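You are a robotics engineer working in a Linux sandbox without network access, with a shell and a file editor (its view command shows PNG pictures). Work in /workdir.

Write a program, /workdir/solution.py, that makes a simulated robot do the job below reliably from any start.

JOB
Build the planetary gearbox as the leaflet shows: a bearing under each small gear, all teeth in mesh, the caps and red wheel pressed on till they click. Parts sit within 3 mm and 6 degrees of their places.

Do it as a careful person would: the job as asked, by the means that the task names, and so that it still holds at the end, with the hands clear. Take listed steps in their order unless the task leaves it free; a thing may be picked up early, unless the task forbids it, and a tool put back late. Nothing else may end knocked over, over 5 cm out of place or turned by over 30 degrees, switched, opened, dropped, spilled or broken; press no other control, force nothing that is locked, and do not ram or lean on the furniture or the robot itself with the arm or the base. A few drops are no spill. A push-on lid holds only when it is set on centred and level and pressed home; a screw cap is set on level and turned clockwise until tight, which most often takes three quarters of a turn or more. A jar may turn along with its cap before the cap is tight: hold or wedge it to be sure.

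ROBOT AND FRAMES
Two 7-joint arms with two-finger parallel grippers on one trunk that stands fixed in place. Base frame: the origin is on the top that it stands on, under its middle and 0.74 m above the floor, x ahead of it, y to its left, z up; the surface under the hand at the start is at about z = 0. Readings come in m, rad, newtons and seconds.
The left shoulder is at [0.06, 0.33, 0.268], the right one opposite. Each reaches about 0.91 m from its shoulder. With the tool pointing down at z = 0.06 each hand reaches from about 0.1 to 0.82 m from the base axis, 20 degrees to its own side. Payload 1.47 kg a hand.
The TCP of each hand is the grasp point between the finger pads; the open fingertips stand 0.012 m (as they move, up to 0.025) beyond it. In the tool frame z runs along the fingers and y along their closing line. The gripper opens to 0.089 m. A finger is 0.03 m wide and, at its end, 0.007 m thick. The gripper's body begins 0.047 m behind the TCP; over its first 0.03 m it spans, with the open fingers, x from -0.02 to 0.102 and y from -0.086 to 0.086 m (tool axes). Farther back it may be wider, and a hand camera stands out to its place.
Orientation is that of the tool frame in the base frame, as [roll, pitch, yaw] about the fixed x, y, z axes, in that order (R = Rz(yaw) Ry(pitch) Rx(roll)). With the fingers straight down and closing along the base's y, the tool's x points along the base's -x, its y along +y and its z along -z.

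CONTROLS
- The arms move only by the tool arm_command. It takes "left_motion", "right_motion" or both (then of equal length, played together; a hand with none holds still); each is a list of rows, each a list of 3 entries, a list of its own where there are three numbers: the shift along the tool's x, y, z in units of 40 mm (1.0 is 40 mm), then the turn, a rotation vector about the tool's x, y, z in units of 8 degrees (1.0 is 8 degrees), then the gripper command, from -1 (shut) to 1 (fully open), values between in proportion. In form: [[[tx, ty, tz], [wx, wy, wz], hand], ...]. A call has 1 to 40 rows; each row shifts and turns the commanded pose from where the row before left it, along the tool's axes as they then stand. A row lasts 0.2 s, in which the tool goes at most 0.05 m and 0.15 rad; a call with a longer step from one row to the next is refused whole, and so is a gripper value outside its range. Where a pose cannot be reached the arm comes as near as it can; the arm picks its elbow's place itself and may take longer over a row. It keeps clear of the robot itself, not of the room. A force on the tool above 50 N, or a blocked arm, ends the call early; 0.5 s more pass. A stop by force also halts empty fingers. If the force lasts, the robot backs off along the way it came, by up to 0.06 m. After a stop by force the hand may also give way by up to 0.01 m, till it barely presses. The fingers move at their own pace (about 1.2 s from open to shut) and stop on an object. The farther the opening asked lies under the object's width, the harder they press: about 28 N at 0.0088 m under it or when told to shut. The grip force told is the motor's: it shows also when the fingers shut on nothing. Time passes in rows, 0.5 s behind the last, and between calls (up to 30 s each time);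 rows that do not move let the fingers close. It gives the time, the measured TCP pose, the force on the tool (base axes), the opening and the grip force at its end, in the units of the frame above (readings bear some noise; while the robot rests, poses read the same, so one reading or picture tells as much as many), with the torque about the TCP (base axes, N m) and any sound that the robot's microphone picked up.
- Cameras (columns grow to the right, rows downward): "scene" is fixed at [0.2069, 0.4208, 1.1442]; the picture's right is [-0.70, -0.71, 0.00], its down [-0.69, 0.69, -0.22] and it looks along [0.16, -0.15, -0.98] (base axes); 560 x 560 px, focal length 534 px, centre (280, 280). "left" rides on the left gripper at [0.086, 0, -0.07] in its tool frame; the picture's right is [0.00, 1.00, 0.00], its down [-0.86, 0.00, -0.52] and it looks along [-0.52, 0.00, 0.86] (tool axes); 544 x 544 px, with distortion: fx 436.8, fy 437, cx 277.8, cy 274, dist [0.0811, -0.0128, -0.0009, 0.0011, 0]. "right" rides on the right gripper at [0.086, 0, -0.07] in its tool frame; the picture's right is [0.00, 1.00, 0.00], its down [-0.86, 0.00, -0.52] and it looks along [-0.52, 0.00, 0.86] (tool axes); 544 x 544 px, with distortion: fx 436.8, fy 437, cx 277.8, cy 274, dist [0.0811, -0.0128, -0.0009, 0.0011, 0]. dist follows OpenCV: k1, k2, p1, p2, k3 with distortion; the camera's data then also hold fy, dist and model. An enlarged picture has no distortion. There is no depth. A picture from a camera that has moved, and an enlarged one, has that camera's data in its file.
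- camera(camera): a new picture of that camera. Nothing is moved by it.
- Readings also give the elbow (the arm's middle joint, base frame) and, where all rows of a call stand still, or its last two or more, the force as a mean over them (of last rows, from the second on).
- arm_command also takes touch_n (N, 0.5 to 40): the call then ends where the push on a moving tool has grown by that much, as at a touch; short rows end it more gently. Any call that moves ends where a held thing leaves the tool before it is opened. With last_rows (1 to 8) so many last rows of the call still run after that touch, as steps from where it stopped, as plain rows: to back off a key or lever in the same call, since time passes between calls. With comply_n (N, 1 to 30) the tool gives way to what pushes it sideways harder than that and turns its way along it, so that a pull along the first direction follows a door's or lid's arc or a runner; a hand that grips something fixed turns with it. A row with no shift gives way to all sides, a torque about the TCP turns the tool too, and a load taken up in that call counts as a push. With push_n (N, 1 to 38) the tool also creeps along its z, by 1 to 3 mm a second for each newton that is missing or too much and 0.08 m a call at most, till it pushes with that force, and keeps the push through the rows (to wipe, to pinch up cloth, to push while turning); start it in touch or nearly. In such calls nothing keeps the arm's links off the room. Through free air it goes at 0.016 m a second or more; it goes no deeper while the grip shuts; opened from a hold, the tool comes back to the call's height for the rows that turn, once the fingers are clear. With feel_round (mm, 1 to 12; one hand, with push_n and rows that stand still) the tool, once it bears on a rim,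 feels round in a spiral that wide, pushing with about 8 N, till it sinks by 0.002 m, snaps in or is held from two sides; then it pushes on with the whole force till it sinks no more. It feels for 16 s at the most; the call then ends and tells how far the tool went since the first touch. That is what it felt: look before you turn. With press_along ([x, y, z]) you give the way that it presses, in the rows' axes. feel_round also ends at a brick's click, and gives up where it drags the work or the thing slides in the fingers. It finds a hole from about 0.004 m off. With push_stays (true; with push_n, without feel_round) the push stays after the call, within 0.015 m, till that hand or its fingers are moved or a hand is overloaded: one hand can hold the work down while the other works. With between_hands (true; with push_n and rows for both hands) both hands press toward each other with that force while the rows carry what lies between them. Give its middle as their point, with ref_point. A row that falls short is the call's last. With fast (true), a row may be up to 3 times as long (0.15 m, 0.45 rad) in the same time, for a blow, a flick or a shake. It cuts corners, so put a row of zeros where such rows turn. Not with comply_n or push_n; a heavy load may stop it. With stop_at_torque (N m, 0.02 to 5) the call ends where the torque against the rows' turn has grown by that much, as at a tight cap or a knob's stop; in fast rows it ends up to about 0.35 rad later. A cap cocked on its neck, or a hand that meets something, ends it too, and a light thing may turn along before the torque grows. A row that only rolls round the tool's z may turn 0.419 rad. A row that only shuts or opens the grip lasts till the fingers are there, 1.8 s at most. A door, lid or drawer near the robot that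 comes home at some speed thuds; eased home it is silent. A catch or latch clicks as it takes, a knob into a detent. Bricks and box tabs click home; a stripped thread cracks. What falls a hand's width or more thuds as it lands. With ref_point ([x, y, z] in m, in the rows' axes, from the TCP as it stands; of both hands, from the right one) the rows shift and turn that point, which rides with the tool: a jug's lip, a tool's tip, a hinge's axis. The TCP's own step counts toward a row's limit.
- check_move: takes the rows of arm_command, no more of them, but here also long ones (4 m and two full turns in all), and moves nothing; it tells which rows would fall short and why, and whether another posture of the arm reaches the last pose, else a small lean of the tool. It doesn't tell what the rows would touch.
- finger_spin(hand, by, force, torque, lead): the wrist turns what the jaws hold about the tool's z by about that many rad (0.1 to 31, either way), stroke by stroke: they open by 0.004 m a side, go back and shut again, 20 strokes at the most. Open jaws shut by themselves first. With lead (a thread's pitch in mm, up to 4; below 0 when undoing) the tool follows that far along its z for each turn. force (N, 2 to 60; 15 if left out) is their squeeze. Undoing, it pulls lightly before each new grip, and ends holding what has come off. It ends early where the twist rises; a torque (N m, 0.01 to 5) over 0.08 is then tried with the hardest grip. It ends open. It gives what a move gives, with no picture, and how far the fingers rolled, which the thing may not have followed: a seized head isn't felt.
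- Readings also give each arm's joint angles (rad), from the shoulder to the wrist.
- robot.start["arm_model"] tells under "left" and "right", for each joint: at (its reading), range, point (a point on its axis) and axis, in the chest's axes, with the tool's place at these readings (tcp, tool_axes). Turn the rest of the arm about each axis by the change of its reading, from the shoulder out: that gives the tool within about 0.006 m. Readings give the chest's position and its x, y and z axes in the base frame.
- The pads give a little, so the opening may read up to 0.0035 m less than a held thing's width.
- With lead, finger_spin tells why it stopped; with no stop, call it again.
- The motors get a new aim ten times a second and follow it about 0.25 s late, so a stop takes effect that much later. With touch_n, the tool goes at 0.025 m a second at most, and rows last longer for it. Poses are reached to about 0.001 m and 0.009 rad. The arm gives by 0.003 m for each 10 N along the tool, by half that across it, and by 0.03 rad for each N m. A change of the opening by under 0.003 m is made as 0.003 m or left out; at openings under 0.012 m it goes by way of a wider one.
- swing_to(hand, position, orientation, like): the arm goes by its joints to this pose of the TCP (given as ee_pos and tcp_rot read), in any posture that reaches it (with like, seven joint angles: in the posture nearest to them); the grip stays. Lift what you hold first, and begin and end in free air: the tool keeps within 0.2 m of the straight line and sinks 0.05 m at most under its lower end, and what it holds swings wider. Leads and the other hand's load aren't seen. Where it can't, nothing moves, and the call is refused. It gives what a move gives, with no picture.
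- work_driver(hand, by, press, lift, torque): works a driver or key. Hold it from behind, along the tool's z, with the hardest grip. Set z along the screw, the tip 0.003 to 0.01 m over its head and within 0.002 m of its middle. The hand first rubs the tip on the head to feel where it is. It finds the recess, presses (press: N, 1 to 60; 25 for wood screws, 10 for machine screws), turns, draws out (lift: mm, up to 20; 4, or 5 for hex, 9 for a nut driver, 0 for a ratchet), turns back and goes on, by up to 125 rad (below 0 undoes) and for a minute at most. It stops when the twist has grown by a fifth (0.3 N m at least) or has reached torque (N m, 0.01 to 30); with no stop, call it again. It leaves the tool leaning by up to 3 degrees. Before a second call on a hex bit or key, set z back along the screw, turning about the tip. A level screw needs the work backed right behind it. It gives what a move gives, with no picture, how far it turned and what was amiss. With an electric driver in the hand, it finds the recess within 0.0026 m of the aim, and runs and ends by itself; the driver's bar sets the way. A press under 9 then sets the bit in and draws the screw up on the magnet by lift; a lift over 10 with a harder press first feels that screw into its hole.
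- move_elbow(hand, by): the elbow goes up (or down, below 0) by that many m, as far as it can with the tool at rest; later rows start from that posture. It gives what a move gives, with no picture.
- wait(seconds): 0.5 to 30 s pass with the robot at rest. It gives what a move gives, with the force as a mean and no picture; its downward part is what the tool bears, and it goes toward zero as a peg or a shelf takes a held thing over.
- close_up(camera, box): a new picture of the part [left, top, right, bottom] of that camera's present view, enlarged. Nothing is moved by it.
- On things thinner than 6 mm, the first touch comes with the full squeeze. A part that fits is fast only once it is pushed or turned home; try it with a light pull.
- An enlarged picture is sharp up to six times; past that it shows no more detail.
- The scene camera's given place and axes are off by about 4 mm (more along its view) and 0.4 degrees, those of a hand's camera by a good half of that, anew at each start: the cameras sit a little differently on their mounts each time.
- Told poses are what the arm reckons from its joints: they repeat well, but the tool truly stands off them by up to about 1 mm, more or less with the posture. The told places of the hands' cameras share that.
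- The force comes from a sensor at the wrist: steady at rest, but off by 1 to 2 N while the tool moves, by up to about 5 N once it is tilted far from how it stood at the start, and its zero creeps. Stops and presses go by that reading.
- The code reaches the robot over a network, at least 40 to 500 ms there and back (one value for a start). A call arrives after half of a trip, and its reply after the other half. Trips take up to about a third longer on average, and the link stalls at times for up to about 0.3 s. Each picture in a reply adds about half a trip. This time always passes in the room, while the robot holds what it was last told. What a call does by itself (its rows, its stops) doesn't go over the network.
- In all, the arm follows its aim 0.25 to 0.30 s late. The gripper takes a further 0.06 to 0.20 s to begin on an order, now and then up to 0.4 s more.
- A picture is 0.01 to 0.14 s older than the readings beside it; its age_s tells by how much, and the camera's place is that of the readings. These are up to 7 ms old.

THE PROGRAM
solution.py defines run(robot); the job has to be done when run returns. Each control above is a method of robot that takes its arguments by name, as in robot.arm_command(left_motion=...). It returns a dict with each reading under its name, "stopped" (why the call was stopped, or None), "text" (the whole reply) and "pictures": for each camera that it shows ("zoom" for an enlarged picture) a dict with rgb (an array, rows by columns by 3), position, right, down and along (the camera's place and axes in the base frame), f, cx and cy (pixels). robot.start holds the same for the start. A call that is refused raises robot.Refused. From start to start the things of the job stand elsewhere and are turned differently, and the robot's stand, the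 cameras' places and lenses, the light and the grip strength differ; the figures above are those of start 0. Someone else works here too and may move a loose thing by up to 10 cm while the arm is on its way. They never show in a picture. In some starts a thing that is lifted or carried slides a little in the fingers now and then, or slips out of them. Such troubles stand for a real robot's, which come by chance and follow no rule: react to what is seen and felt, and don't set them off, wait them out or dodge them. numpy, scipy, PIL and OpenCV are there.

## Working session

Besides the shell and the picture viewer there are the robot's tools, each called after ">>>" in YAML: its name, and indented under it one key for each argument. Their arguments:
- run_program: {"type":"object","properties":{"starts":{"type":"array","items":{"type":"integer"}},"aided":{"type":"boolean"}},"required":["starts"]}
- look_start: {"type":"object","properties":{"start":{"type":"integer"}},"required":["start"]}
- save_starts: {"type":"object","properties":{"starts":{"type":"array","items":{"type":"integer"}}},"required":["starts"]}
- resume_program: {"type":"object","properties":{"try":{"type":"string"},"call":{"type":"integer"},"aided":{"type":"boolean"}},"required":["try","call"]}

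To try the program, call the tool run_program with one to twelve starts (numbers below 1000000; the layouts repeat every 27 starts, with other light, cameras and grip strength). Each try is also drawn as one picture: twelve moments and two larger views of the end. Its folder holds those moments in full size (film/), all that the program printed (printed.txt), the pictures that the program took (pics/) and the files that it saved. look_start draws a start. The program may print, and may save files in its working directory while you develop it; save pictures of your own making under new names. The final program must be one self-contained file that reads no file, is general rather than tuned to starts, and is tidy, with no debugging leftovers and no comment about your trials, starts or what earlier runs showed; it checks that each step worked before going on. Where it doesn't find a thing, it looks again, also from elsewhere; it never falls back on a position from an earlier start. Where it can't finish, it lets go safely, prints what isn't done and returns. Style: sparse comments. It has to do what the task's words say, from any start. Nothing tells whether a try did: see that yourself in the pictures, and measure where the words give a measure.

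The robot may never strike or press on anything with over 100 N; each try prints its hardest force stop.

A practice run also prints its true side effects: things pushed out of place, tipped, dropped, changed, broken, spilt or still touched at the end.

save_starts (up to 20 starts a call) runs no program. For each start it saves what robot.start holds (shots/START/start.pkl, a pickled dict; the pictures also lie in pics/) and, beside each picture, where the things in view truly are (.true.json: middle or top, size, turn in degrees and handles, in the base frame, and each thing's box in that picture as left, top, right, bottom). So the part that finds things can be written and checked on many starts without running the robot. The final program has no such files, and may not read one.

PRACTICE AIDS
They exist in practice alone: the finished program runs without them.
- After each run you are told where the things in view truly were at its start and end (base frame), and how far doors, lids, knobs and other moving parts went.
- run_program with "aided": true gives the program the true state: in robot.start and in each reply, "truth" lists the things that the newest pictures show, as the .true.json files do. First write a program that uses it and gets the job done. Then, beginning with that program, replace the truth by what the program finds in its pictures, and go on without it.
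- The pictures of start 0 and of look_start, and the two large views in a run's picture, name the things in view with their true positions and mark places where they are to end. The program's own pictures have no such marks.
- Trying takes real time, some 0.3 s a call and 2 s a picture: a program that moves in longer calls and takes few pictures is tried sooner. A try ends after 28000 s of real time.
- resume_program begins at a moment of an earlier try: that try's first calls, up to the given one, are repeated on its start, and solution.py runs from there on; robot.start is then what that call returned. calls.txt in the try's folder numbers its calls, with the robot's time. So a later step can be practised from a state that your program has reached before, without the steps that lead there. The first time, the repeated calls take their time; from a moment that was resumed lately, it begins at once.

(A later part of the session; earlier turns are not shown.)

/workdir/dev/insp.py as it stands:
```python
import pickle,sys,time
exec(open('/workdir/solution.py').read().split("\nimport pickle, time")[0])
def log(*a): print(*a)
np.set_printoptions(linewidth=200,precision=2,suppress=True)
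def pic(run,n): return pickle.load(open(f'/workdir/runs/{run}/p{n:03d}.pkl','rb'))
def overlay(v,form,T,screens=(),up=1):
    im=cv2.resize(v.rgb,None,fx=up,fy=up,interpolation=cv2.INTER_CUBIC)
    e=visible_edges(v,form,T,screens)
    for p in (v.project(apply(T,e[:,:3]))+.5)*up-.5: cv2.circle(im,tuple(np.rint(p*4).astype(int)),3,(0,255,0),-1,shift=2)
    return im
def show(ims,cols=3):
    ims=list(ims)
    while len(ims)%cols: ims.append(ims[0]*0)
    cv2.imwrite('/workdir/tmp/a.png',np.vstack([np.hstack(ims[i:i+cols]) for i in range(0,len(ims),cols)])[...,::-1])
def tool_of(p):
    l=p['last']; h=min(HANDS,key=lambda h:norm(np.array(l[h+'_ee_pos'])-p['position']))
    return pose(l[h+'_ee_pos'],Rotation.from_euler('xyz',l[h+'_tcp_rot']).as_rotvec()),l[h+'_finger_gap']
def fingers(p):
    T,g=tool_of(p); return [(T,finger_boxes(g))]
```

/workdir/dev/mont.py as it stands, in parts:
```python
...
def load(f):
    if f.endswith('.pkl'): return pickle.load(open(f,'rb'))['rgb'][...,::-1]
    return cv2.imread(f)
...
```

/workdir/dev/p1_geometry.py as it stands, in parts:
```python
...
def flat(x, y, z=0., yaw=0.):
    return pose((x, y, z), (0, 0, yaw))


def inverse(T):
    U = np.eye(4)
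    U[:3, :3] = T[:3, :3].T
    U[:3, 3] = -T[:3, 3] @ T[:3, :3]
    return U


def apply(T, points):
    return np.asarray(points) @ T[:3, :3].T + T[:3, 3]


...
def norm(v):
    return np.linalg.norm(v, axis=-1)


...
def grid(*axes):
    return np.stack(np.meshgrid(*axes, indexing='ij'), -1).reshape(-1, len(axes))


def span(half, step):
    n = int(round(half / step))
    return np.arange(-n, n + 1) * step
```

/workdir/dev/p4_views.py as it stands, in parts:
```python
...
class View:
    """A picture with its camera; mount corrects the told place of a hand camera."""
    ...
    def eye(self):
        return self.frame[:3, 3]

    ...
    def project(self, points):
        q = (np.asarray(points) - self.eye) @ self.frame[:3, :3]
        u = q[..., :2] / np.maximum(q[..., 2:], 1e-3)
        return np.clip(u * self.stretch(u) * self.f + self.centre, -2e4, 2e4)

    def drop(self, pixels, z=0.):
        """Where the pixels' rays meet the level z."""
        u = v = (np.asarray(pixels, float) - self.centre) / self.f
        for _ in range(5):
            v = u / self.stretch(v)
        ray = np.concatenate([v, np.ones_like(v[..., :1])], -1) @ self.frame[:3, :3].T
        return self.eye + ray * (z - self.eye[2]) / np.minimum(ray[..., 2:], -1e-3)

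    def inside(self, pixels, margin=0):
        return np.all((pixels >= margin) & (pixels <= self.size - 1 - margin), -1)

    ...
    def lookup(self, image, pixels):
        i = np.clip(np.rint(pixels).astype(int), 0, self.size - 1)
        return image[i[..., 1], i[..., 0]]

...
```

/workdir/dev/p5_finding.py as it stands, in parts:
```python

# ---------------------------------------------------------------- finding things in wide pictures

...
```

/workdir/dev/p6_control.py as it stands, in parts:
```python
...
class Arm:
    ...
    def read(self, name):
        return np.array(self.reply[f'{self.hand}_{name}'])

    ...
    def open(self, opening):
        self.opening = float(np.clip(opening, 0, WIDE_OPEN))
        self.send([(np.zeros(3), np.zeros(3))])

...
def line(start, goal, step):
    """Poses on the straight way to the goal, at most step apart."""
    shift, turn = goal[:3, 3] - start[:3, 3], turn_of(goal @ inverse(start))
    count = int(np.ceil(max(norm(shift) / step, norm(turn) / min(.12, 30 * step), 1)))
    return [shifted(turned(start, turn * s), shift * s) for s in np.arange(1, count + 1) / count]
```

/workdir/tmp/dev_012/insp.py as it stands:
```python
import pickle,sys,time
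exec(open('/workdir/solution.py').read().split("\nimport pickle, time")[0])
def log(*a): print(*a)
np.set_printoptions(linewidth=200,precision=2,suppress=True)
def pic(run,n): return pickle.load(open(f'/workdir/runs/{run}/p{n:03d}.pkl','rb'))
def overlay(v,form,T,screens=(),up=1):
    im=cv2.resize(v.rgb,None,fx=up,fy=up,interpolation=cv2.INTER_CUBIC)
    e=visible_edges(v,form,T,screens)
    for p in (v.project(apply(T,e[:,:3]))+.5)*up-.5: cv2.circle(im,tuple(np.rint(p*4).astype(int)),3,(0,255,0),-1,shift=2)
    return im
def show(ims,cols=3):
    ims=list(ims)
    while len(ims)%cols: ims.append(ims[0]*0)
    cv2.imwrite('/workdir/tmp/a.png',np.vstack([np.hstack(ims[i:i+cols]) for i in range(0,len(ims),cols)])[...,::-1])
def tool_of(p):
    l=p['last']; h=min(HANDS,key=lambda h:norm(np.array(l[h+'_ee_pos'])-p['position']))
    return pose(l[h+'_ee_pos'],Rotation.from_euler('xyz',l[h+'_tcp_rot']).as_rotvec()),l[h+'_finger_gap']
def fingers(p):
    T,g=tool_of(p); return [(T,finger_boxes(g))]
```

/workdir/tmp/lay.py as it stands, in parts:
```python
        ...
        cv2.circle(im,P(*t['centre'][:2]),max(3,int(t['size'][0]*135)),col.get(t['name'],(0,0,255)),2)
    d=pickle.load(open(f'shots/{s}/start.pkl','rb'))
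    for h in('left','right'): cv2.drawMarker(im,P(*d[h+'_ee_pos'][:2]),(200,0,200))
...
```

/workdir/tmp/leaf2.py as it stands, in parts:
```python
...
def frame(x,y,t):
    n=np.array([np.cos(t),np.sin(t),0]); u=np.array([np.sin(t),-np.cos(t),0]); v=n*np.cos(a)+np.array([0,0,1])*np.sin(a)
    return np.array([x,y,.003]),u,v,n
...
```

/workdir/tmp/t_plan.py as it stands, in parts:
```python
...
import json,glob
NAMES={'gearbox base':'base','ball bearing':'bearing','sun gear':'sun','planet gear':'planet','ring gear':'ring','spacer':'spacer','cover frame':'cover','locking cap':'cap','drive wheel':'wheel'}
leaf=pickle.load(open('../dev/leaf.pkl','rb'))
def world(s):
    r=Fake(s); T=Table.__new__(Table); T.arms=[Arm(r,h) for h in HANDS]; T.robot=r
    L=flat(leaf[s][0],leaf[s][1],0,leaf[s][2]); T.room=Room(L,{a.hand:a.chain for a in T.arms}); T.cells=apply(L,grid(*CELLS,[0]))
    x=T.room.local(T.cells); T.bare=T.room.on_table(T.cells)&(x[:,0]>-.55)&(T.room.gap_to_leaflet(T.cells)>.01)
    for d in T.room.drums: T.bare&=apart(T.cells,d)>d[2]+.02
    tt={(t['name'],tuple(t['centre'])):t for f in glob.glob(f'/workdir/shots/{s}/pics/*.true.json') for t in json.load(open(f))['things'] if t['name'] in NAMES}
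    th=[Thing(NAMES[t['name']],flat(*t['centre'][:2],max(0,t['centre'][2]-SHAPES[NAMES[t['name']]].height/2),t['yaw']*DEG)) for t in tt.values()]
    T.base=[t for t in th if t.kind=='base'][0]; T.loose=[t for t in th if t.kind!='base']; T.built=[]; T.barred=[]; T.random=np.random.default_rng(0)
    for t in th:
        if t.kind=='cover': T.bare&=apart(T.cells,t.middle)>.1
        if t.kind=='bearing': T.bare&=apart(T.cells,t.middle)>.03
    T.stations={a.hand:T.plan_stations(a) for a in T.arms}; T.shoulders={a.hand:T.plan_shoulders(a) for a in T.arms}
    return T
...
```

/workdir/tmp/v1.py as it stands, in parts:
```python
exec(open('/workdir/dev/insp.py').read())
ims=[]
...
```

View /workdir/tmp/a.png

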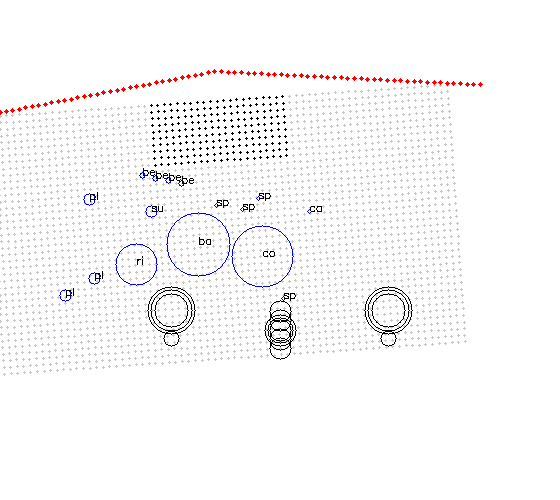

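```bash
cd /workdir; export OMP_NUM_THREADS=1 OPENBLAS_NUM_THREADS=1; cat > tmp/i2.py <<'E'
exec(open('/workdir/dev/insp.py').read())
ims=[]
for n in range(1,20):
    p=pic('014_start28',n); print(n,np.array(p['position']),np.array(p['along']))
    if p['position'][1]<0.05: ims.append(cv2.putText(cv2.resize(p['rgb'],(400,400)),str(n),(5,20),0,.7,(255,0,0),2))
for f in ('10_826s','09_704s','11_939s'):
    ims.append(cv2.resize(cv2.imread(f'/workdir/runs/014_start28/film/{f}.png')[...,::-1],(400,400)))
show(ims,4)
E
python tmp/i2.py
```

```text
1 [0.11 0.2  0.4 ] [ 0.49 -0.17 -0.86]
2 [0.27 0.66 0.4 ] [ 0.34 -0.39 -0.85]
3 [ 0.45 -0.42  0.4 ] [-0.04  0.52 -0.86]
4 [0.29 0.44 0.36] [-0.39  0.33 -0.86]
5 [0.33 0.04 0.4 ] [-0.47 -0.22 -0.86]
6 [0.23 0.13 0.36] [ 0.23  0.46 -0.86]
7 [0.31 0.51 0.4 ] [ 0.12  0.5  -0.86]
8 [ 0.45 -0.24  0.4 ] [-0.03 -0.52 -0.86]
9 [ 0.18 -0.05  0.4 ] [-0.14  0.5  -0.85]
10 [ 0.23 -0.13  0.36] [ 0.22 -0.46 -0.86]
11 [0.34 0.68 0.4 ] [ 0.5   0.12 -0.86]
12 [ 0.63 -0.33  0.42] [-0.19  0.01 -0.98]
13 [0.15 0.58 0.36] [-0.51 -0.04 -0.86]
14 [0.04 0.59 0.36] [ 0.49 -0.17 -0.86]
15 [0.3  0.32 0.21] [-0.26 -0.45 -0.86]
16 [0.26 0.16 0.21] [ 0.    0.52 -0.86]
17 [0.34 0.22 0.21] [-0.5   0.13 -0.86]
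18 [0.3  0.32 0.21] [-0.26 -0.45 -0.86]
19 [0.2  0.3  0.21] [ 0.37 -0.36 -0.86]
```

View /workdir/tmp/a.png

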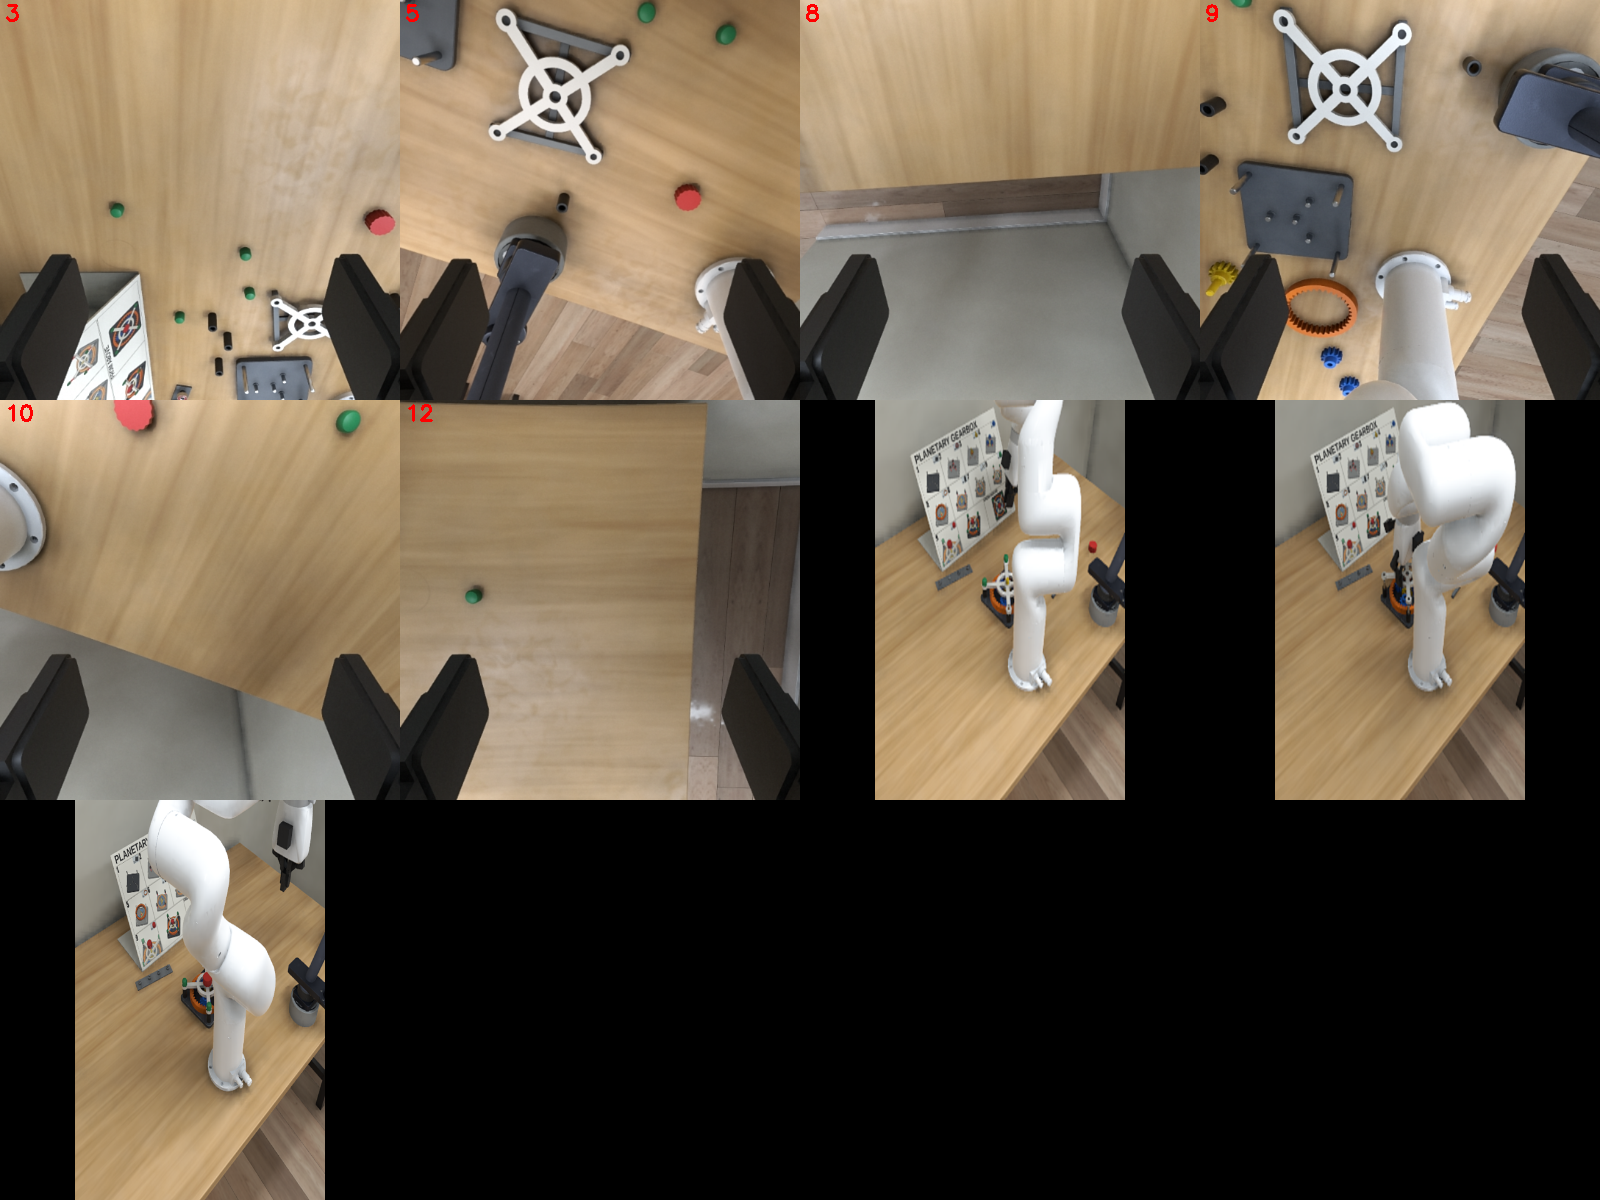

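```bash
cd /workdir; export OMP_NUM_THREADS=1 OPENBLAS_NUM_THREADS=1; cat > tmp/i3.py <<'E'
exec(open('/workdir/dev/insp.py').read())
import glob,json
leaf=pickle.load(open('/workdir/dev/leaf.pkl','rb'))
ims=[]
S=200
xs=np.arange(.5,-.9,-1/S); ys=np.arange(1.3,-1.3,-1/S)
G=grid(xs,ys,[0])
seen=set()
for d in sorted(glob.glob('/workdir/runs/01[24]_start*'))[::-1]:
    s=int(d.split('start')[1])%27
    if s in seen: continue
    seen.add(s)
    L=flat(leaf[s][0],leaf[s][1],0,leaf[s][2]); P=apply(L,G)
    st=pickle.load(open(d+'/start.pkl','rb'))
    best=np.full(len(P),9.); im=np.zeros((len(P),3),np.uint8)
    ps=[st['pictures'][k] for k in st['pictures']]+[pickle.load(open(f,'rb')) for f in sorted(glob.glob(d+'/p0[0-2]*.pkl'))]
    for p in ps:
        if p['position'][2]<.3: continue
        v=View(p); px=v.project(P); ok=v.inside(px)&(((P-v.eye)@v.frame[:3,2])>.05)&((px[:,1]<340)|(v.eye[2]>.8))
        c=norm(P-v.eye)+(v.eye[2]>.8); ok&=c<best; im[ok]=v.lookup(v.rgb,px[ok]); best[ok]=c[ok]
    im=im.reshape(len(xs),len(ys),3).copy()
    for y in (-1.1,-1,-.8,.8,1): cv2.line(im,(int((1.3-y)*S),0),(int((1.3-y)*S),999),(0,255,0))
    cv2.line(im,(0,int((.5-.27)*S)),(999,int((.5-.27)*S)),(0,255,0))
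    for sy in (.33,-.33):
        q=apply(inverse(L),(.06,sy,0)); cv2.circle(im,(int((1.3-q[1])*S),int((.5-q[0])*S)),8,(255,0,0),2)
    ims.append(cv2.putText(im,str(s),(5,20),0,.7,(255,0,0),2))
show(ims,3)
for s in range(27):
    L=flat(leaf[s][0],leaf[s][1],0,leaf[s][2])
    th={t['name']:t['centre'] for f in glob.glob(f'/workdir/shots/{s}/pics/*.true.json') for t in json.load(open(f))['things']}
    print(s,[apply(inverse(L),(.06,sy,0))[:2] for sy in (.33,-.33)],{k:apply(inverse(L),v)[:2] for k,v in th.items() if k in('mug','gearbox base')})
E
python tmp/i3.py | sed 's/array//g'
```

```text
0 [([-0.51, -0.16]), ([-0.02, -0.6 ])] {'gearbox base': ([-0.23, -0.03])}
1 [([-0.44,  0.18]), ([-0.49, -0.48])] {'gearbox base': ([-0.25,  0.09])}
2 [([-0.46,  0.27]), ([-0.41, -0.39])] {'gearbox base': ([-0.3 , -0.02])}
3 [([-0.44,  0.16]), ([-0.53, -0.49])] {'gearbox base': ([-0.24, -0.07])}
4 [([-0.51, -0.01]), ([-0.1 , -0.53])] {'gearbox base': ([-0.13,  0.1 ])}
5 [([-0.41,  0.33]), ([-0.49, -0.33])] {'gearbox base': ([-0.34,  0.09])}
6 [([-0.38, -0.01]), ([-0.4 , -0.67])] {'gearbox base': ([-0.17, -0.08])}
7 [([-0.5 , -0.19]), ([-0.  , -0.62])] {'gearbox base': ([-0.22, -0.05])}
8 [([-0.59, -0.42]), ([ 0.06, -0.49])] {'gearbox base': ([-0.32,  0.05])}
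9 [([-0.15,  0.54]), ([-0.55,  0.02])] {'gearbox base': ([-0.21,  0.03])}
10 [([-0.48,  0.02]), ([-0.36, -0.63])] {'gearbox base': ([-0.27, -0.12])}
11 [([-0.43, -0.26]), ([ 0.09, -0.65])] {'gearbox base': ([-0.28, -0.04])}
12 [([-0.49, -0.15]), ([ 0.  , -0.59])] {'gearbox base': ([-0.2 , -0.05])}
13 [([-0.2 ,  0.56]), ([-0.56,  0.  ])] {'gearbox base': ([-0.21,  0.05])}
14 [([-0.57, -0.13]), ([-0.15, -0.64])] {'gearbox base': ([-0.23, -0.05])}
15 [([-0.11,  0.58]), ([-0.56,  0.09])] {'gearbox base': ([-0.27, -0.03])}
16 [([-0.46,  0.22]), ([-0.46, -0.44])] {'gearbox base': ([-0.21, -0.07])}
17 [([-0.42,  0.19]), ([-0.33, -0.46])] {'gearbox base': ([-0.23, -0.07])}
18 [([-0.41,  0.21]), ([-0.44, -0.45])] {'gearbox base': ([-0.11,  0.01])}
19 [([-0.38,  0.37]), ([-0.5 , -0.28])] {'gearbox base': ([-0.2 ,  0.06])}
20 [([-0.13,  0.62]), ([-0.52,  0.09])] {'gearbox base': ([-0.22, -0.04])}
21 [([-0.56, -0.1 ]), ([-0.08, -0.56])] {'gearbox base': ([-0.23,  0.03])}
22 [([-0.4 ,  0.33]), ([-0.45, -0.33])] {'gearbox base': ([-0.19,  0.03])}
23 [([-0.59, -0.22]), ([ 0.06, -0.31])] {'gearbox base': ([-0.32,  0.07])}
24 [([-0.49, -0.16]), ([ 0.02, -0.57])] {'gearbox base': ([-0.21,  0.04])}
25 [([-0.54,  0.01]), ([-0.1 , -0.48])] {'gearbox base': ([-0.23,  0.11])}
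26 [([-0.45, -0.13]), ([ 0.04, -0.56])] {'gearbox base': ([-0.2 , -0.03])}
```

View /workdir/tmp/a.png

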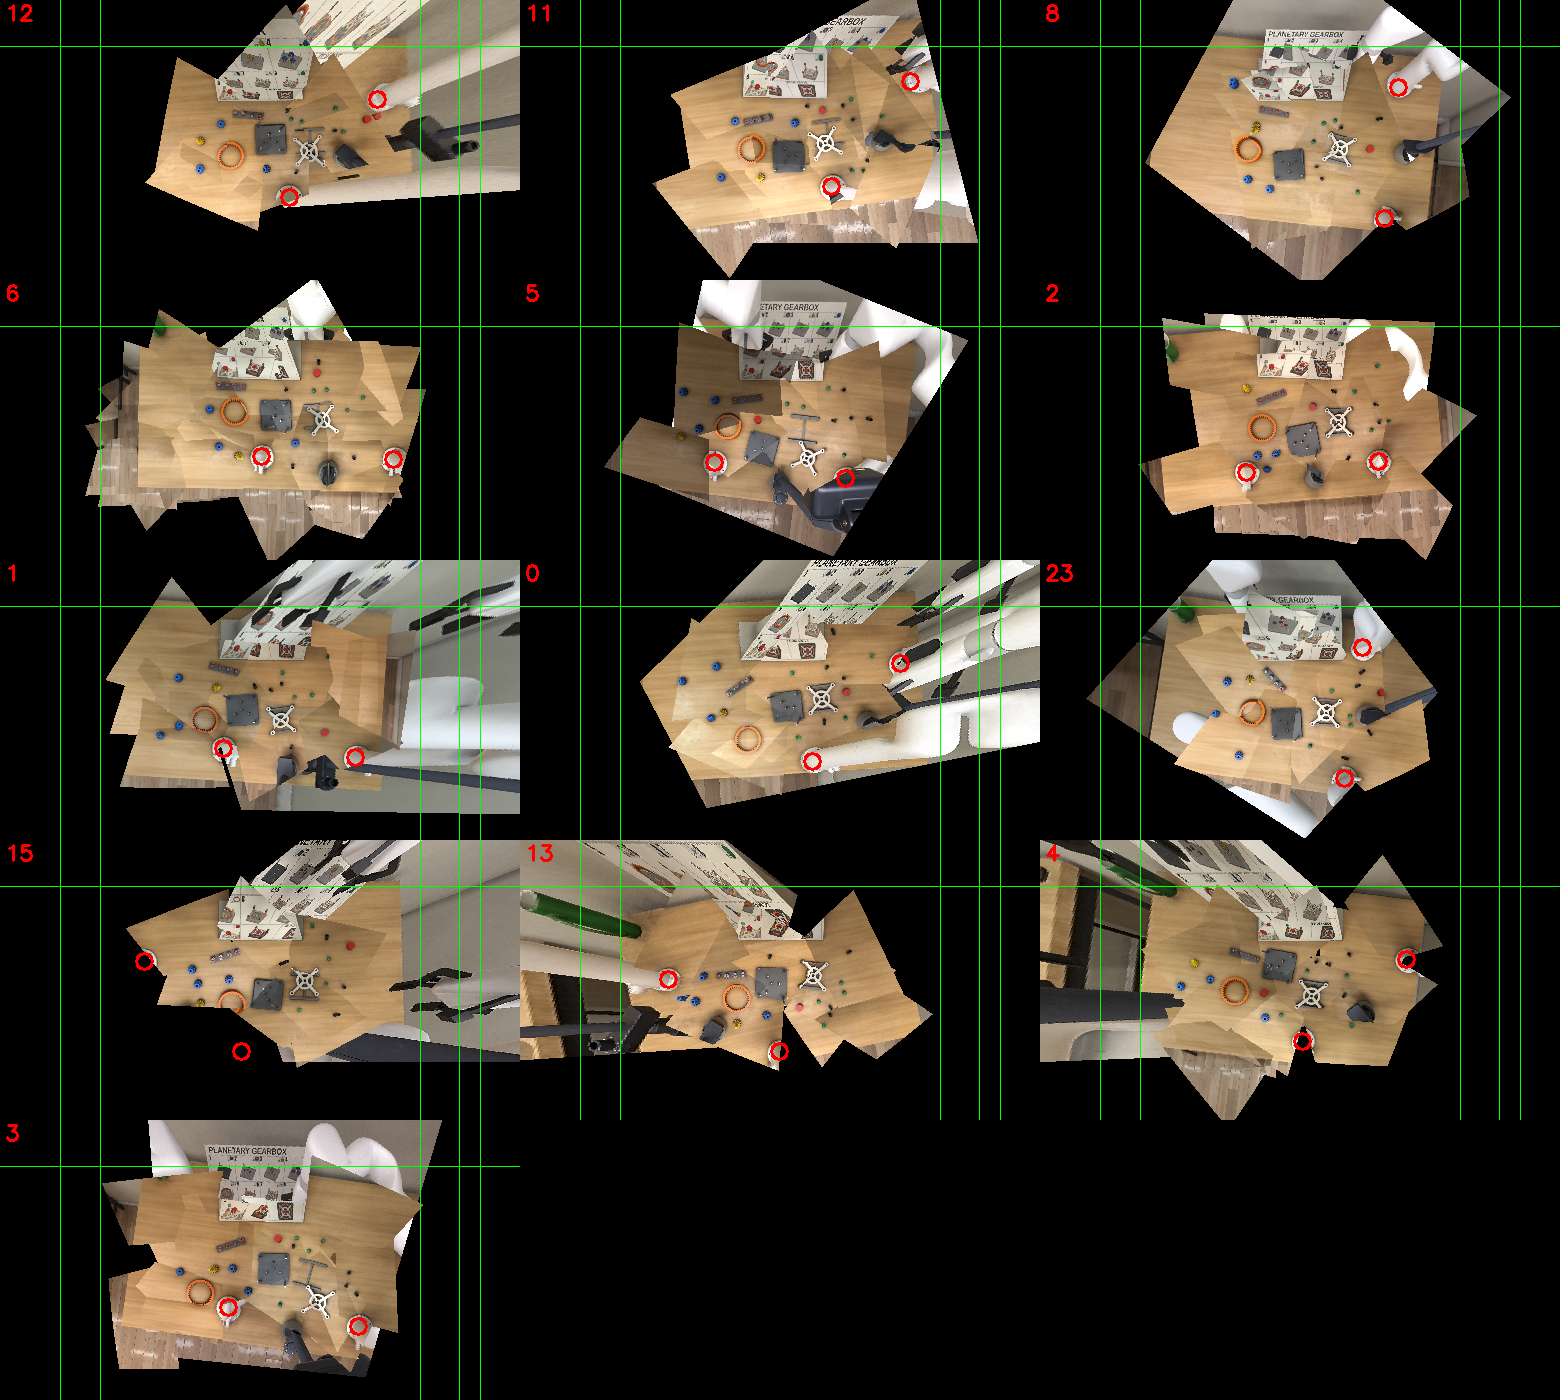

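```bash
cd /workdir; export OMP_NUM_THREADS=1 OPENBLAS_NUM_THREADS=1; cat > tmp/i4.py <<'E'
exec(open('/workdir/dev/insp.py').read())
import glob,json
leaf=pickle.load(open('/workdir/dev/leaf.pkl','rb'))
s=1; L=flat(leaf[s][0],leaf[s][1],0,leaf[s][2]); k=544/400
v=View(pic('014_start28',8))
print('edge',apply(inverse(L),v.drop(np.array([[5,190],[395,168]])*k)),'wall',apply(inverse(L),v.drop(np.array([[20,226],[298,207]])*k,-.74)))
v=View(pic('014_start28',12))
print('edge',apply(inverse(L),v.drop(np.array([[305,10],[287,390],[100,3]])*k)),'back wall',apply(inverse(L),v.drop(np.array([[310,88],[395,86]])*k,-.74)))
ims=[]
for d in sorted(glob.glob('/workdir/runs/0*_start*'))[::-1]:
    s=int(d.split('start')[1])%27; L=flat(leaf[s][0],leaf[s][1],0,leaf[s][2])
    for f in sorted(glob.glob(d+'/p0[0-2]*.pkl')):
        p=pickle.load(open(f,'rb'))
        if 'position' not in p: continue
        a=np.array(p['along'])@L[:3,:3]; e=apply(inverse(L),p['position'])
        if e[1]+a[1]*.6>.75 and e[2]>.3 and len(ims)<12 and s not in [i[0] for i in ims[-1:]]:
            ims.append((s,cv2.putText(cv2.resize(p['rgb'],(400,400)),f'{d[-11:]} {f[-7:-4]}',(5,20),0,.7,(255,0,0),2))); print(s,e,a)
show([i[1] for i in ims],4)
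E
python tmp/i4.py | sed 's/array//g'
```

```text
edge [[-0.4  -0.6   0.  ]
 [ 0.13 -0.64  0.  ]] wall [[-0.97 -1.11 -0.74]
 [ 0.19 -1.18 -0.74]]
edge [[ 0.21 -0.64  0.  ]
 [-0.29 -0.61  0.  ]
 [ 0.24 -0.41  0.  ]] back wall [[ 0.21 -0.88 -0.74]
 [ 0.19 -1.15 -0.74]]Traceback (most recent call last):
  File "/workdir/tmp/i4.py", line 18, in <module>
    show([i[1] for i in ims],4)
    ~~~~^^^^^^^^^^^^^^^^^^^^^^^
  File "<string>", line 14, in show
    return _nx.concatenate(arrs, 0, dtype=dtype, casting=casting)
           ~~~~~~~~~~~~~~~^^^^^^^^^^^^^^^^^^^^^^^^^^^^^^^^^^^^^^^
ValueError: need at least one array to concatenate
```

View /workdir/tmp/a.png

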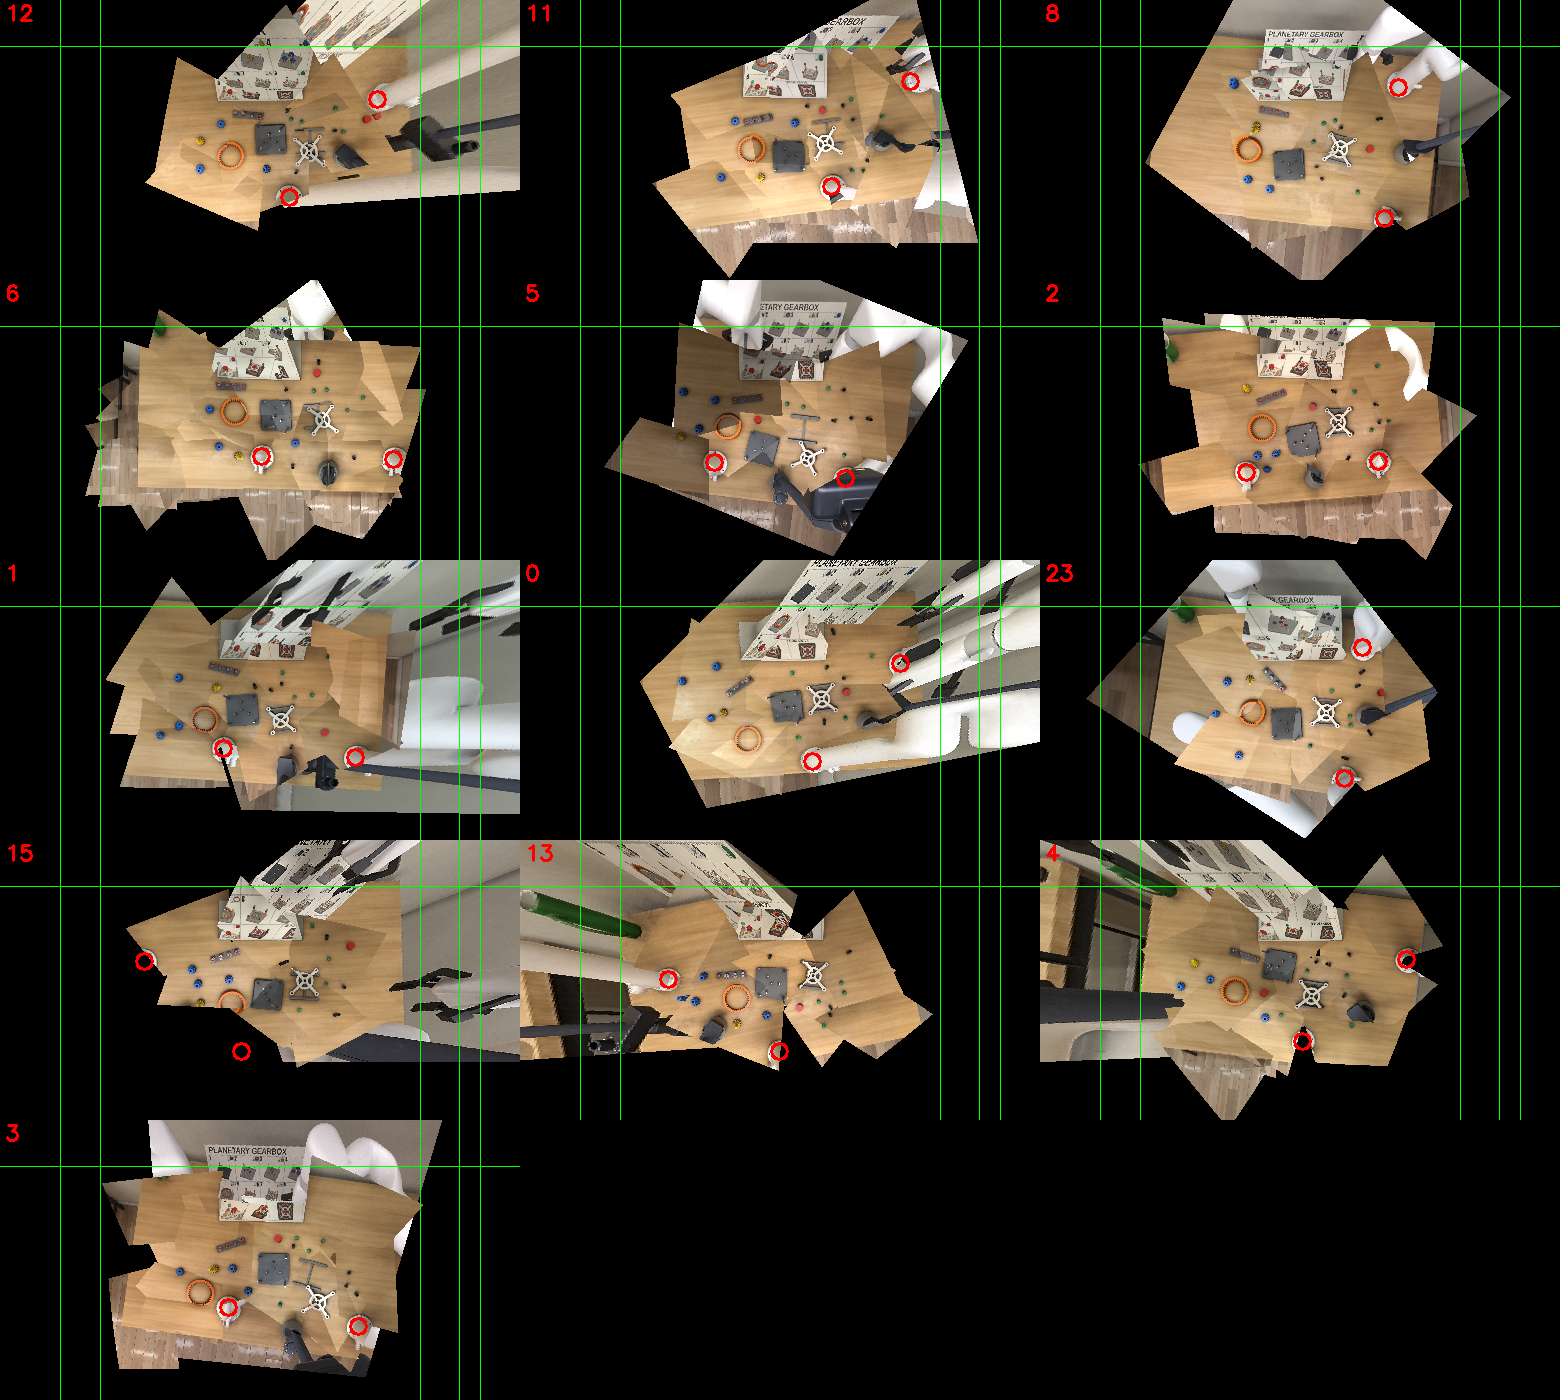

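```bash
cd /workdir; python - <<'E'
import cv2,numpy as np
ims=[cv2.putText(cv2.resize(cv2.imread(f'shots/{s}/pics/000_scene.png'),(500,420)),str(s),(5,25),0,.8,(0,0,255),2) for s in (4,13,9,20,15,25)]
cv2.imwrite('tmp/a.png',np.vstack([np.hstack(ims[:3]),np.hstack(ims[3:])]))
E
```

```text
(no output)
```

View /workdir/tmp/a.png

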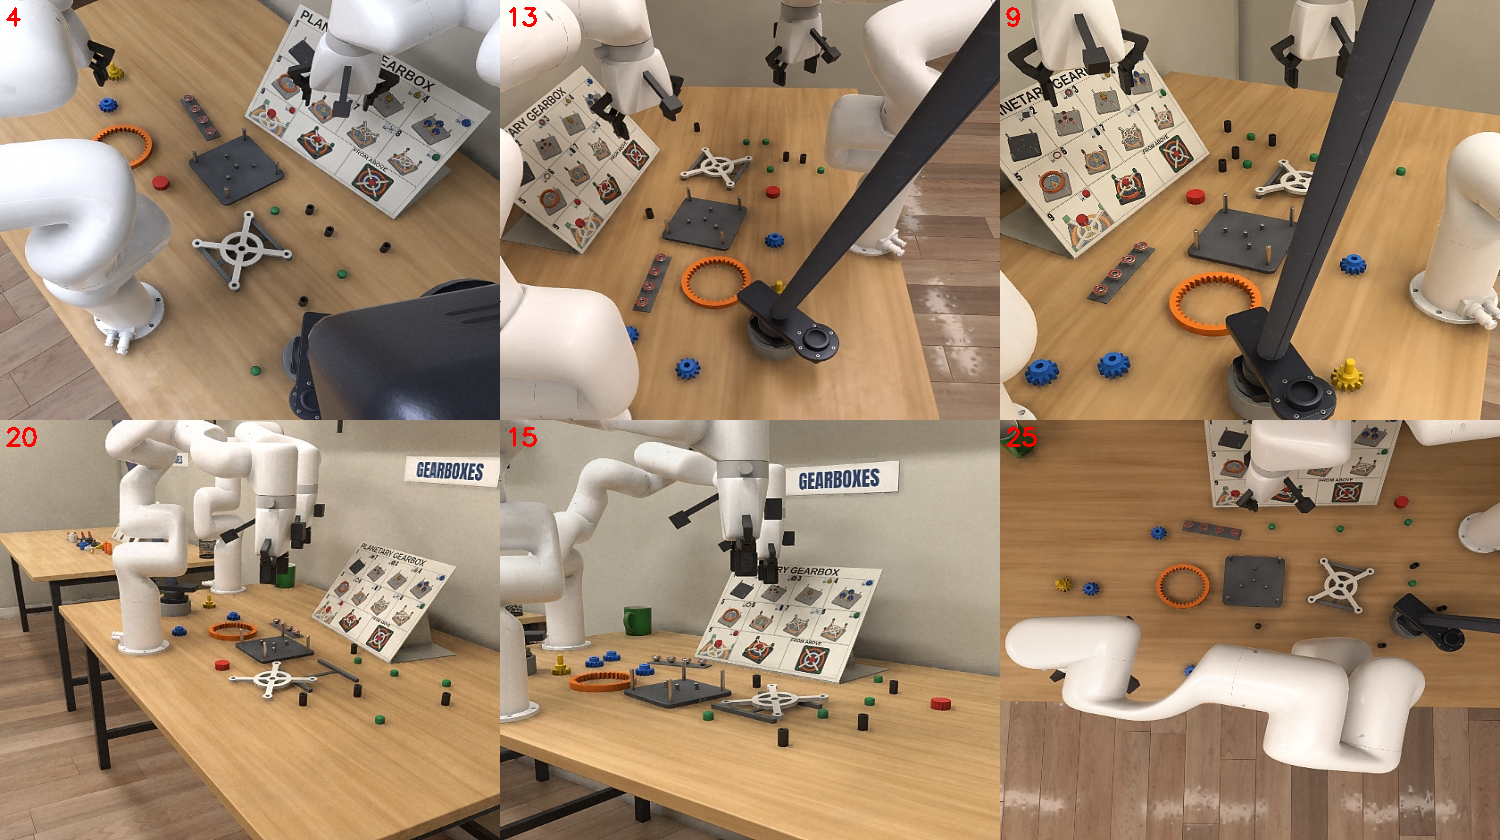

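```bash
cd /workdir; export OMP_NUM_THREADS=1 OPENBLAS_NUM_THREADS=1; cat > tmp/i4.py <<'E'
exec(open('/workdir/dev/insp.py').read())
leaf=pickle.load(open('/workdir/dev/leaf.pkl','rb'))
ims=[]
for s in range(27):
    L=flat(leaf[s][0],leaf[s][1],0,leaf[s][2]); v=View(pickle.load(open(f'/workdir/shots/{s}/start.pkl','rb'))['pictures']['scene'])
    P=apply(L,grid([.27],span(1,.1),[.5,.6,.7,.8])); px=v.project(P); ok=v.inside(px)&((P-v.eye)@v.frame[:3,2]>.1)
    if (ok&(P[:,2]>.55)).sum()>2:
        im=v.rgb.copy()
        for p,q in zip(px[ok],P[ok]): cv2.putText(im,str(round(q[2]*10)),tuple(p.astype(int)),0,.35,(255,0,0))
        ims.append(cv2.putText(cv2.resize(im,(560,560)),str(s),(5,550),0,.7,(255,0,0),2))
show(ims,3)
E
python tmp/i4.py
```

```text
(no output)
```

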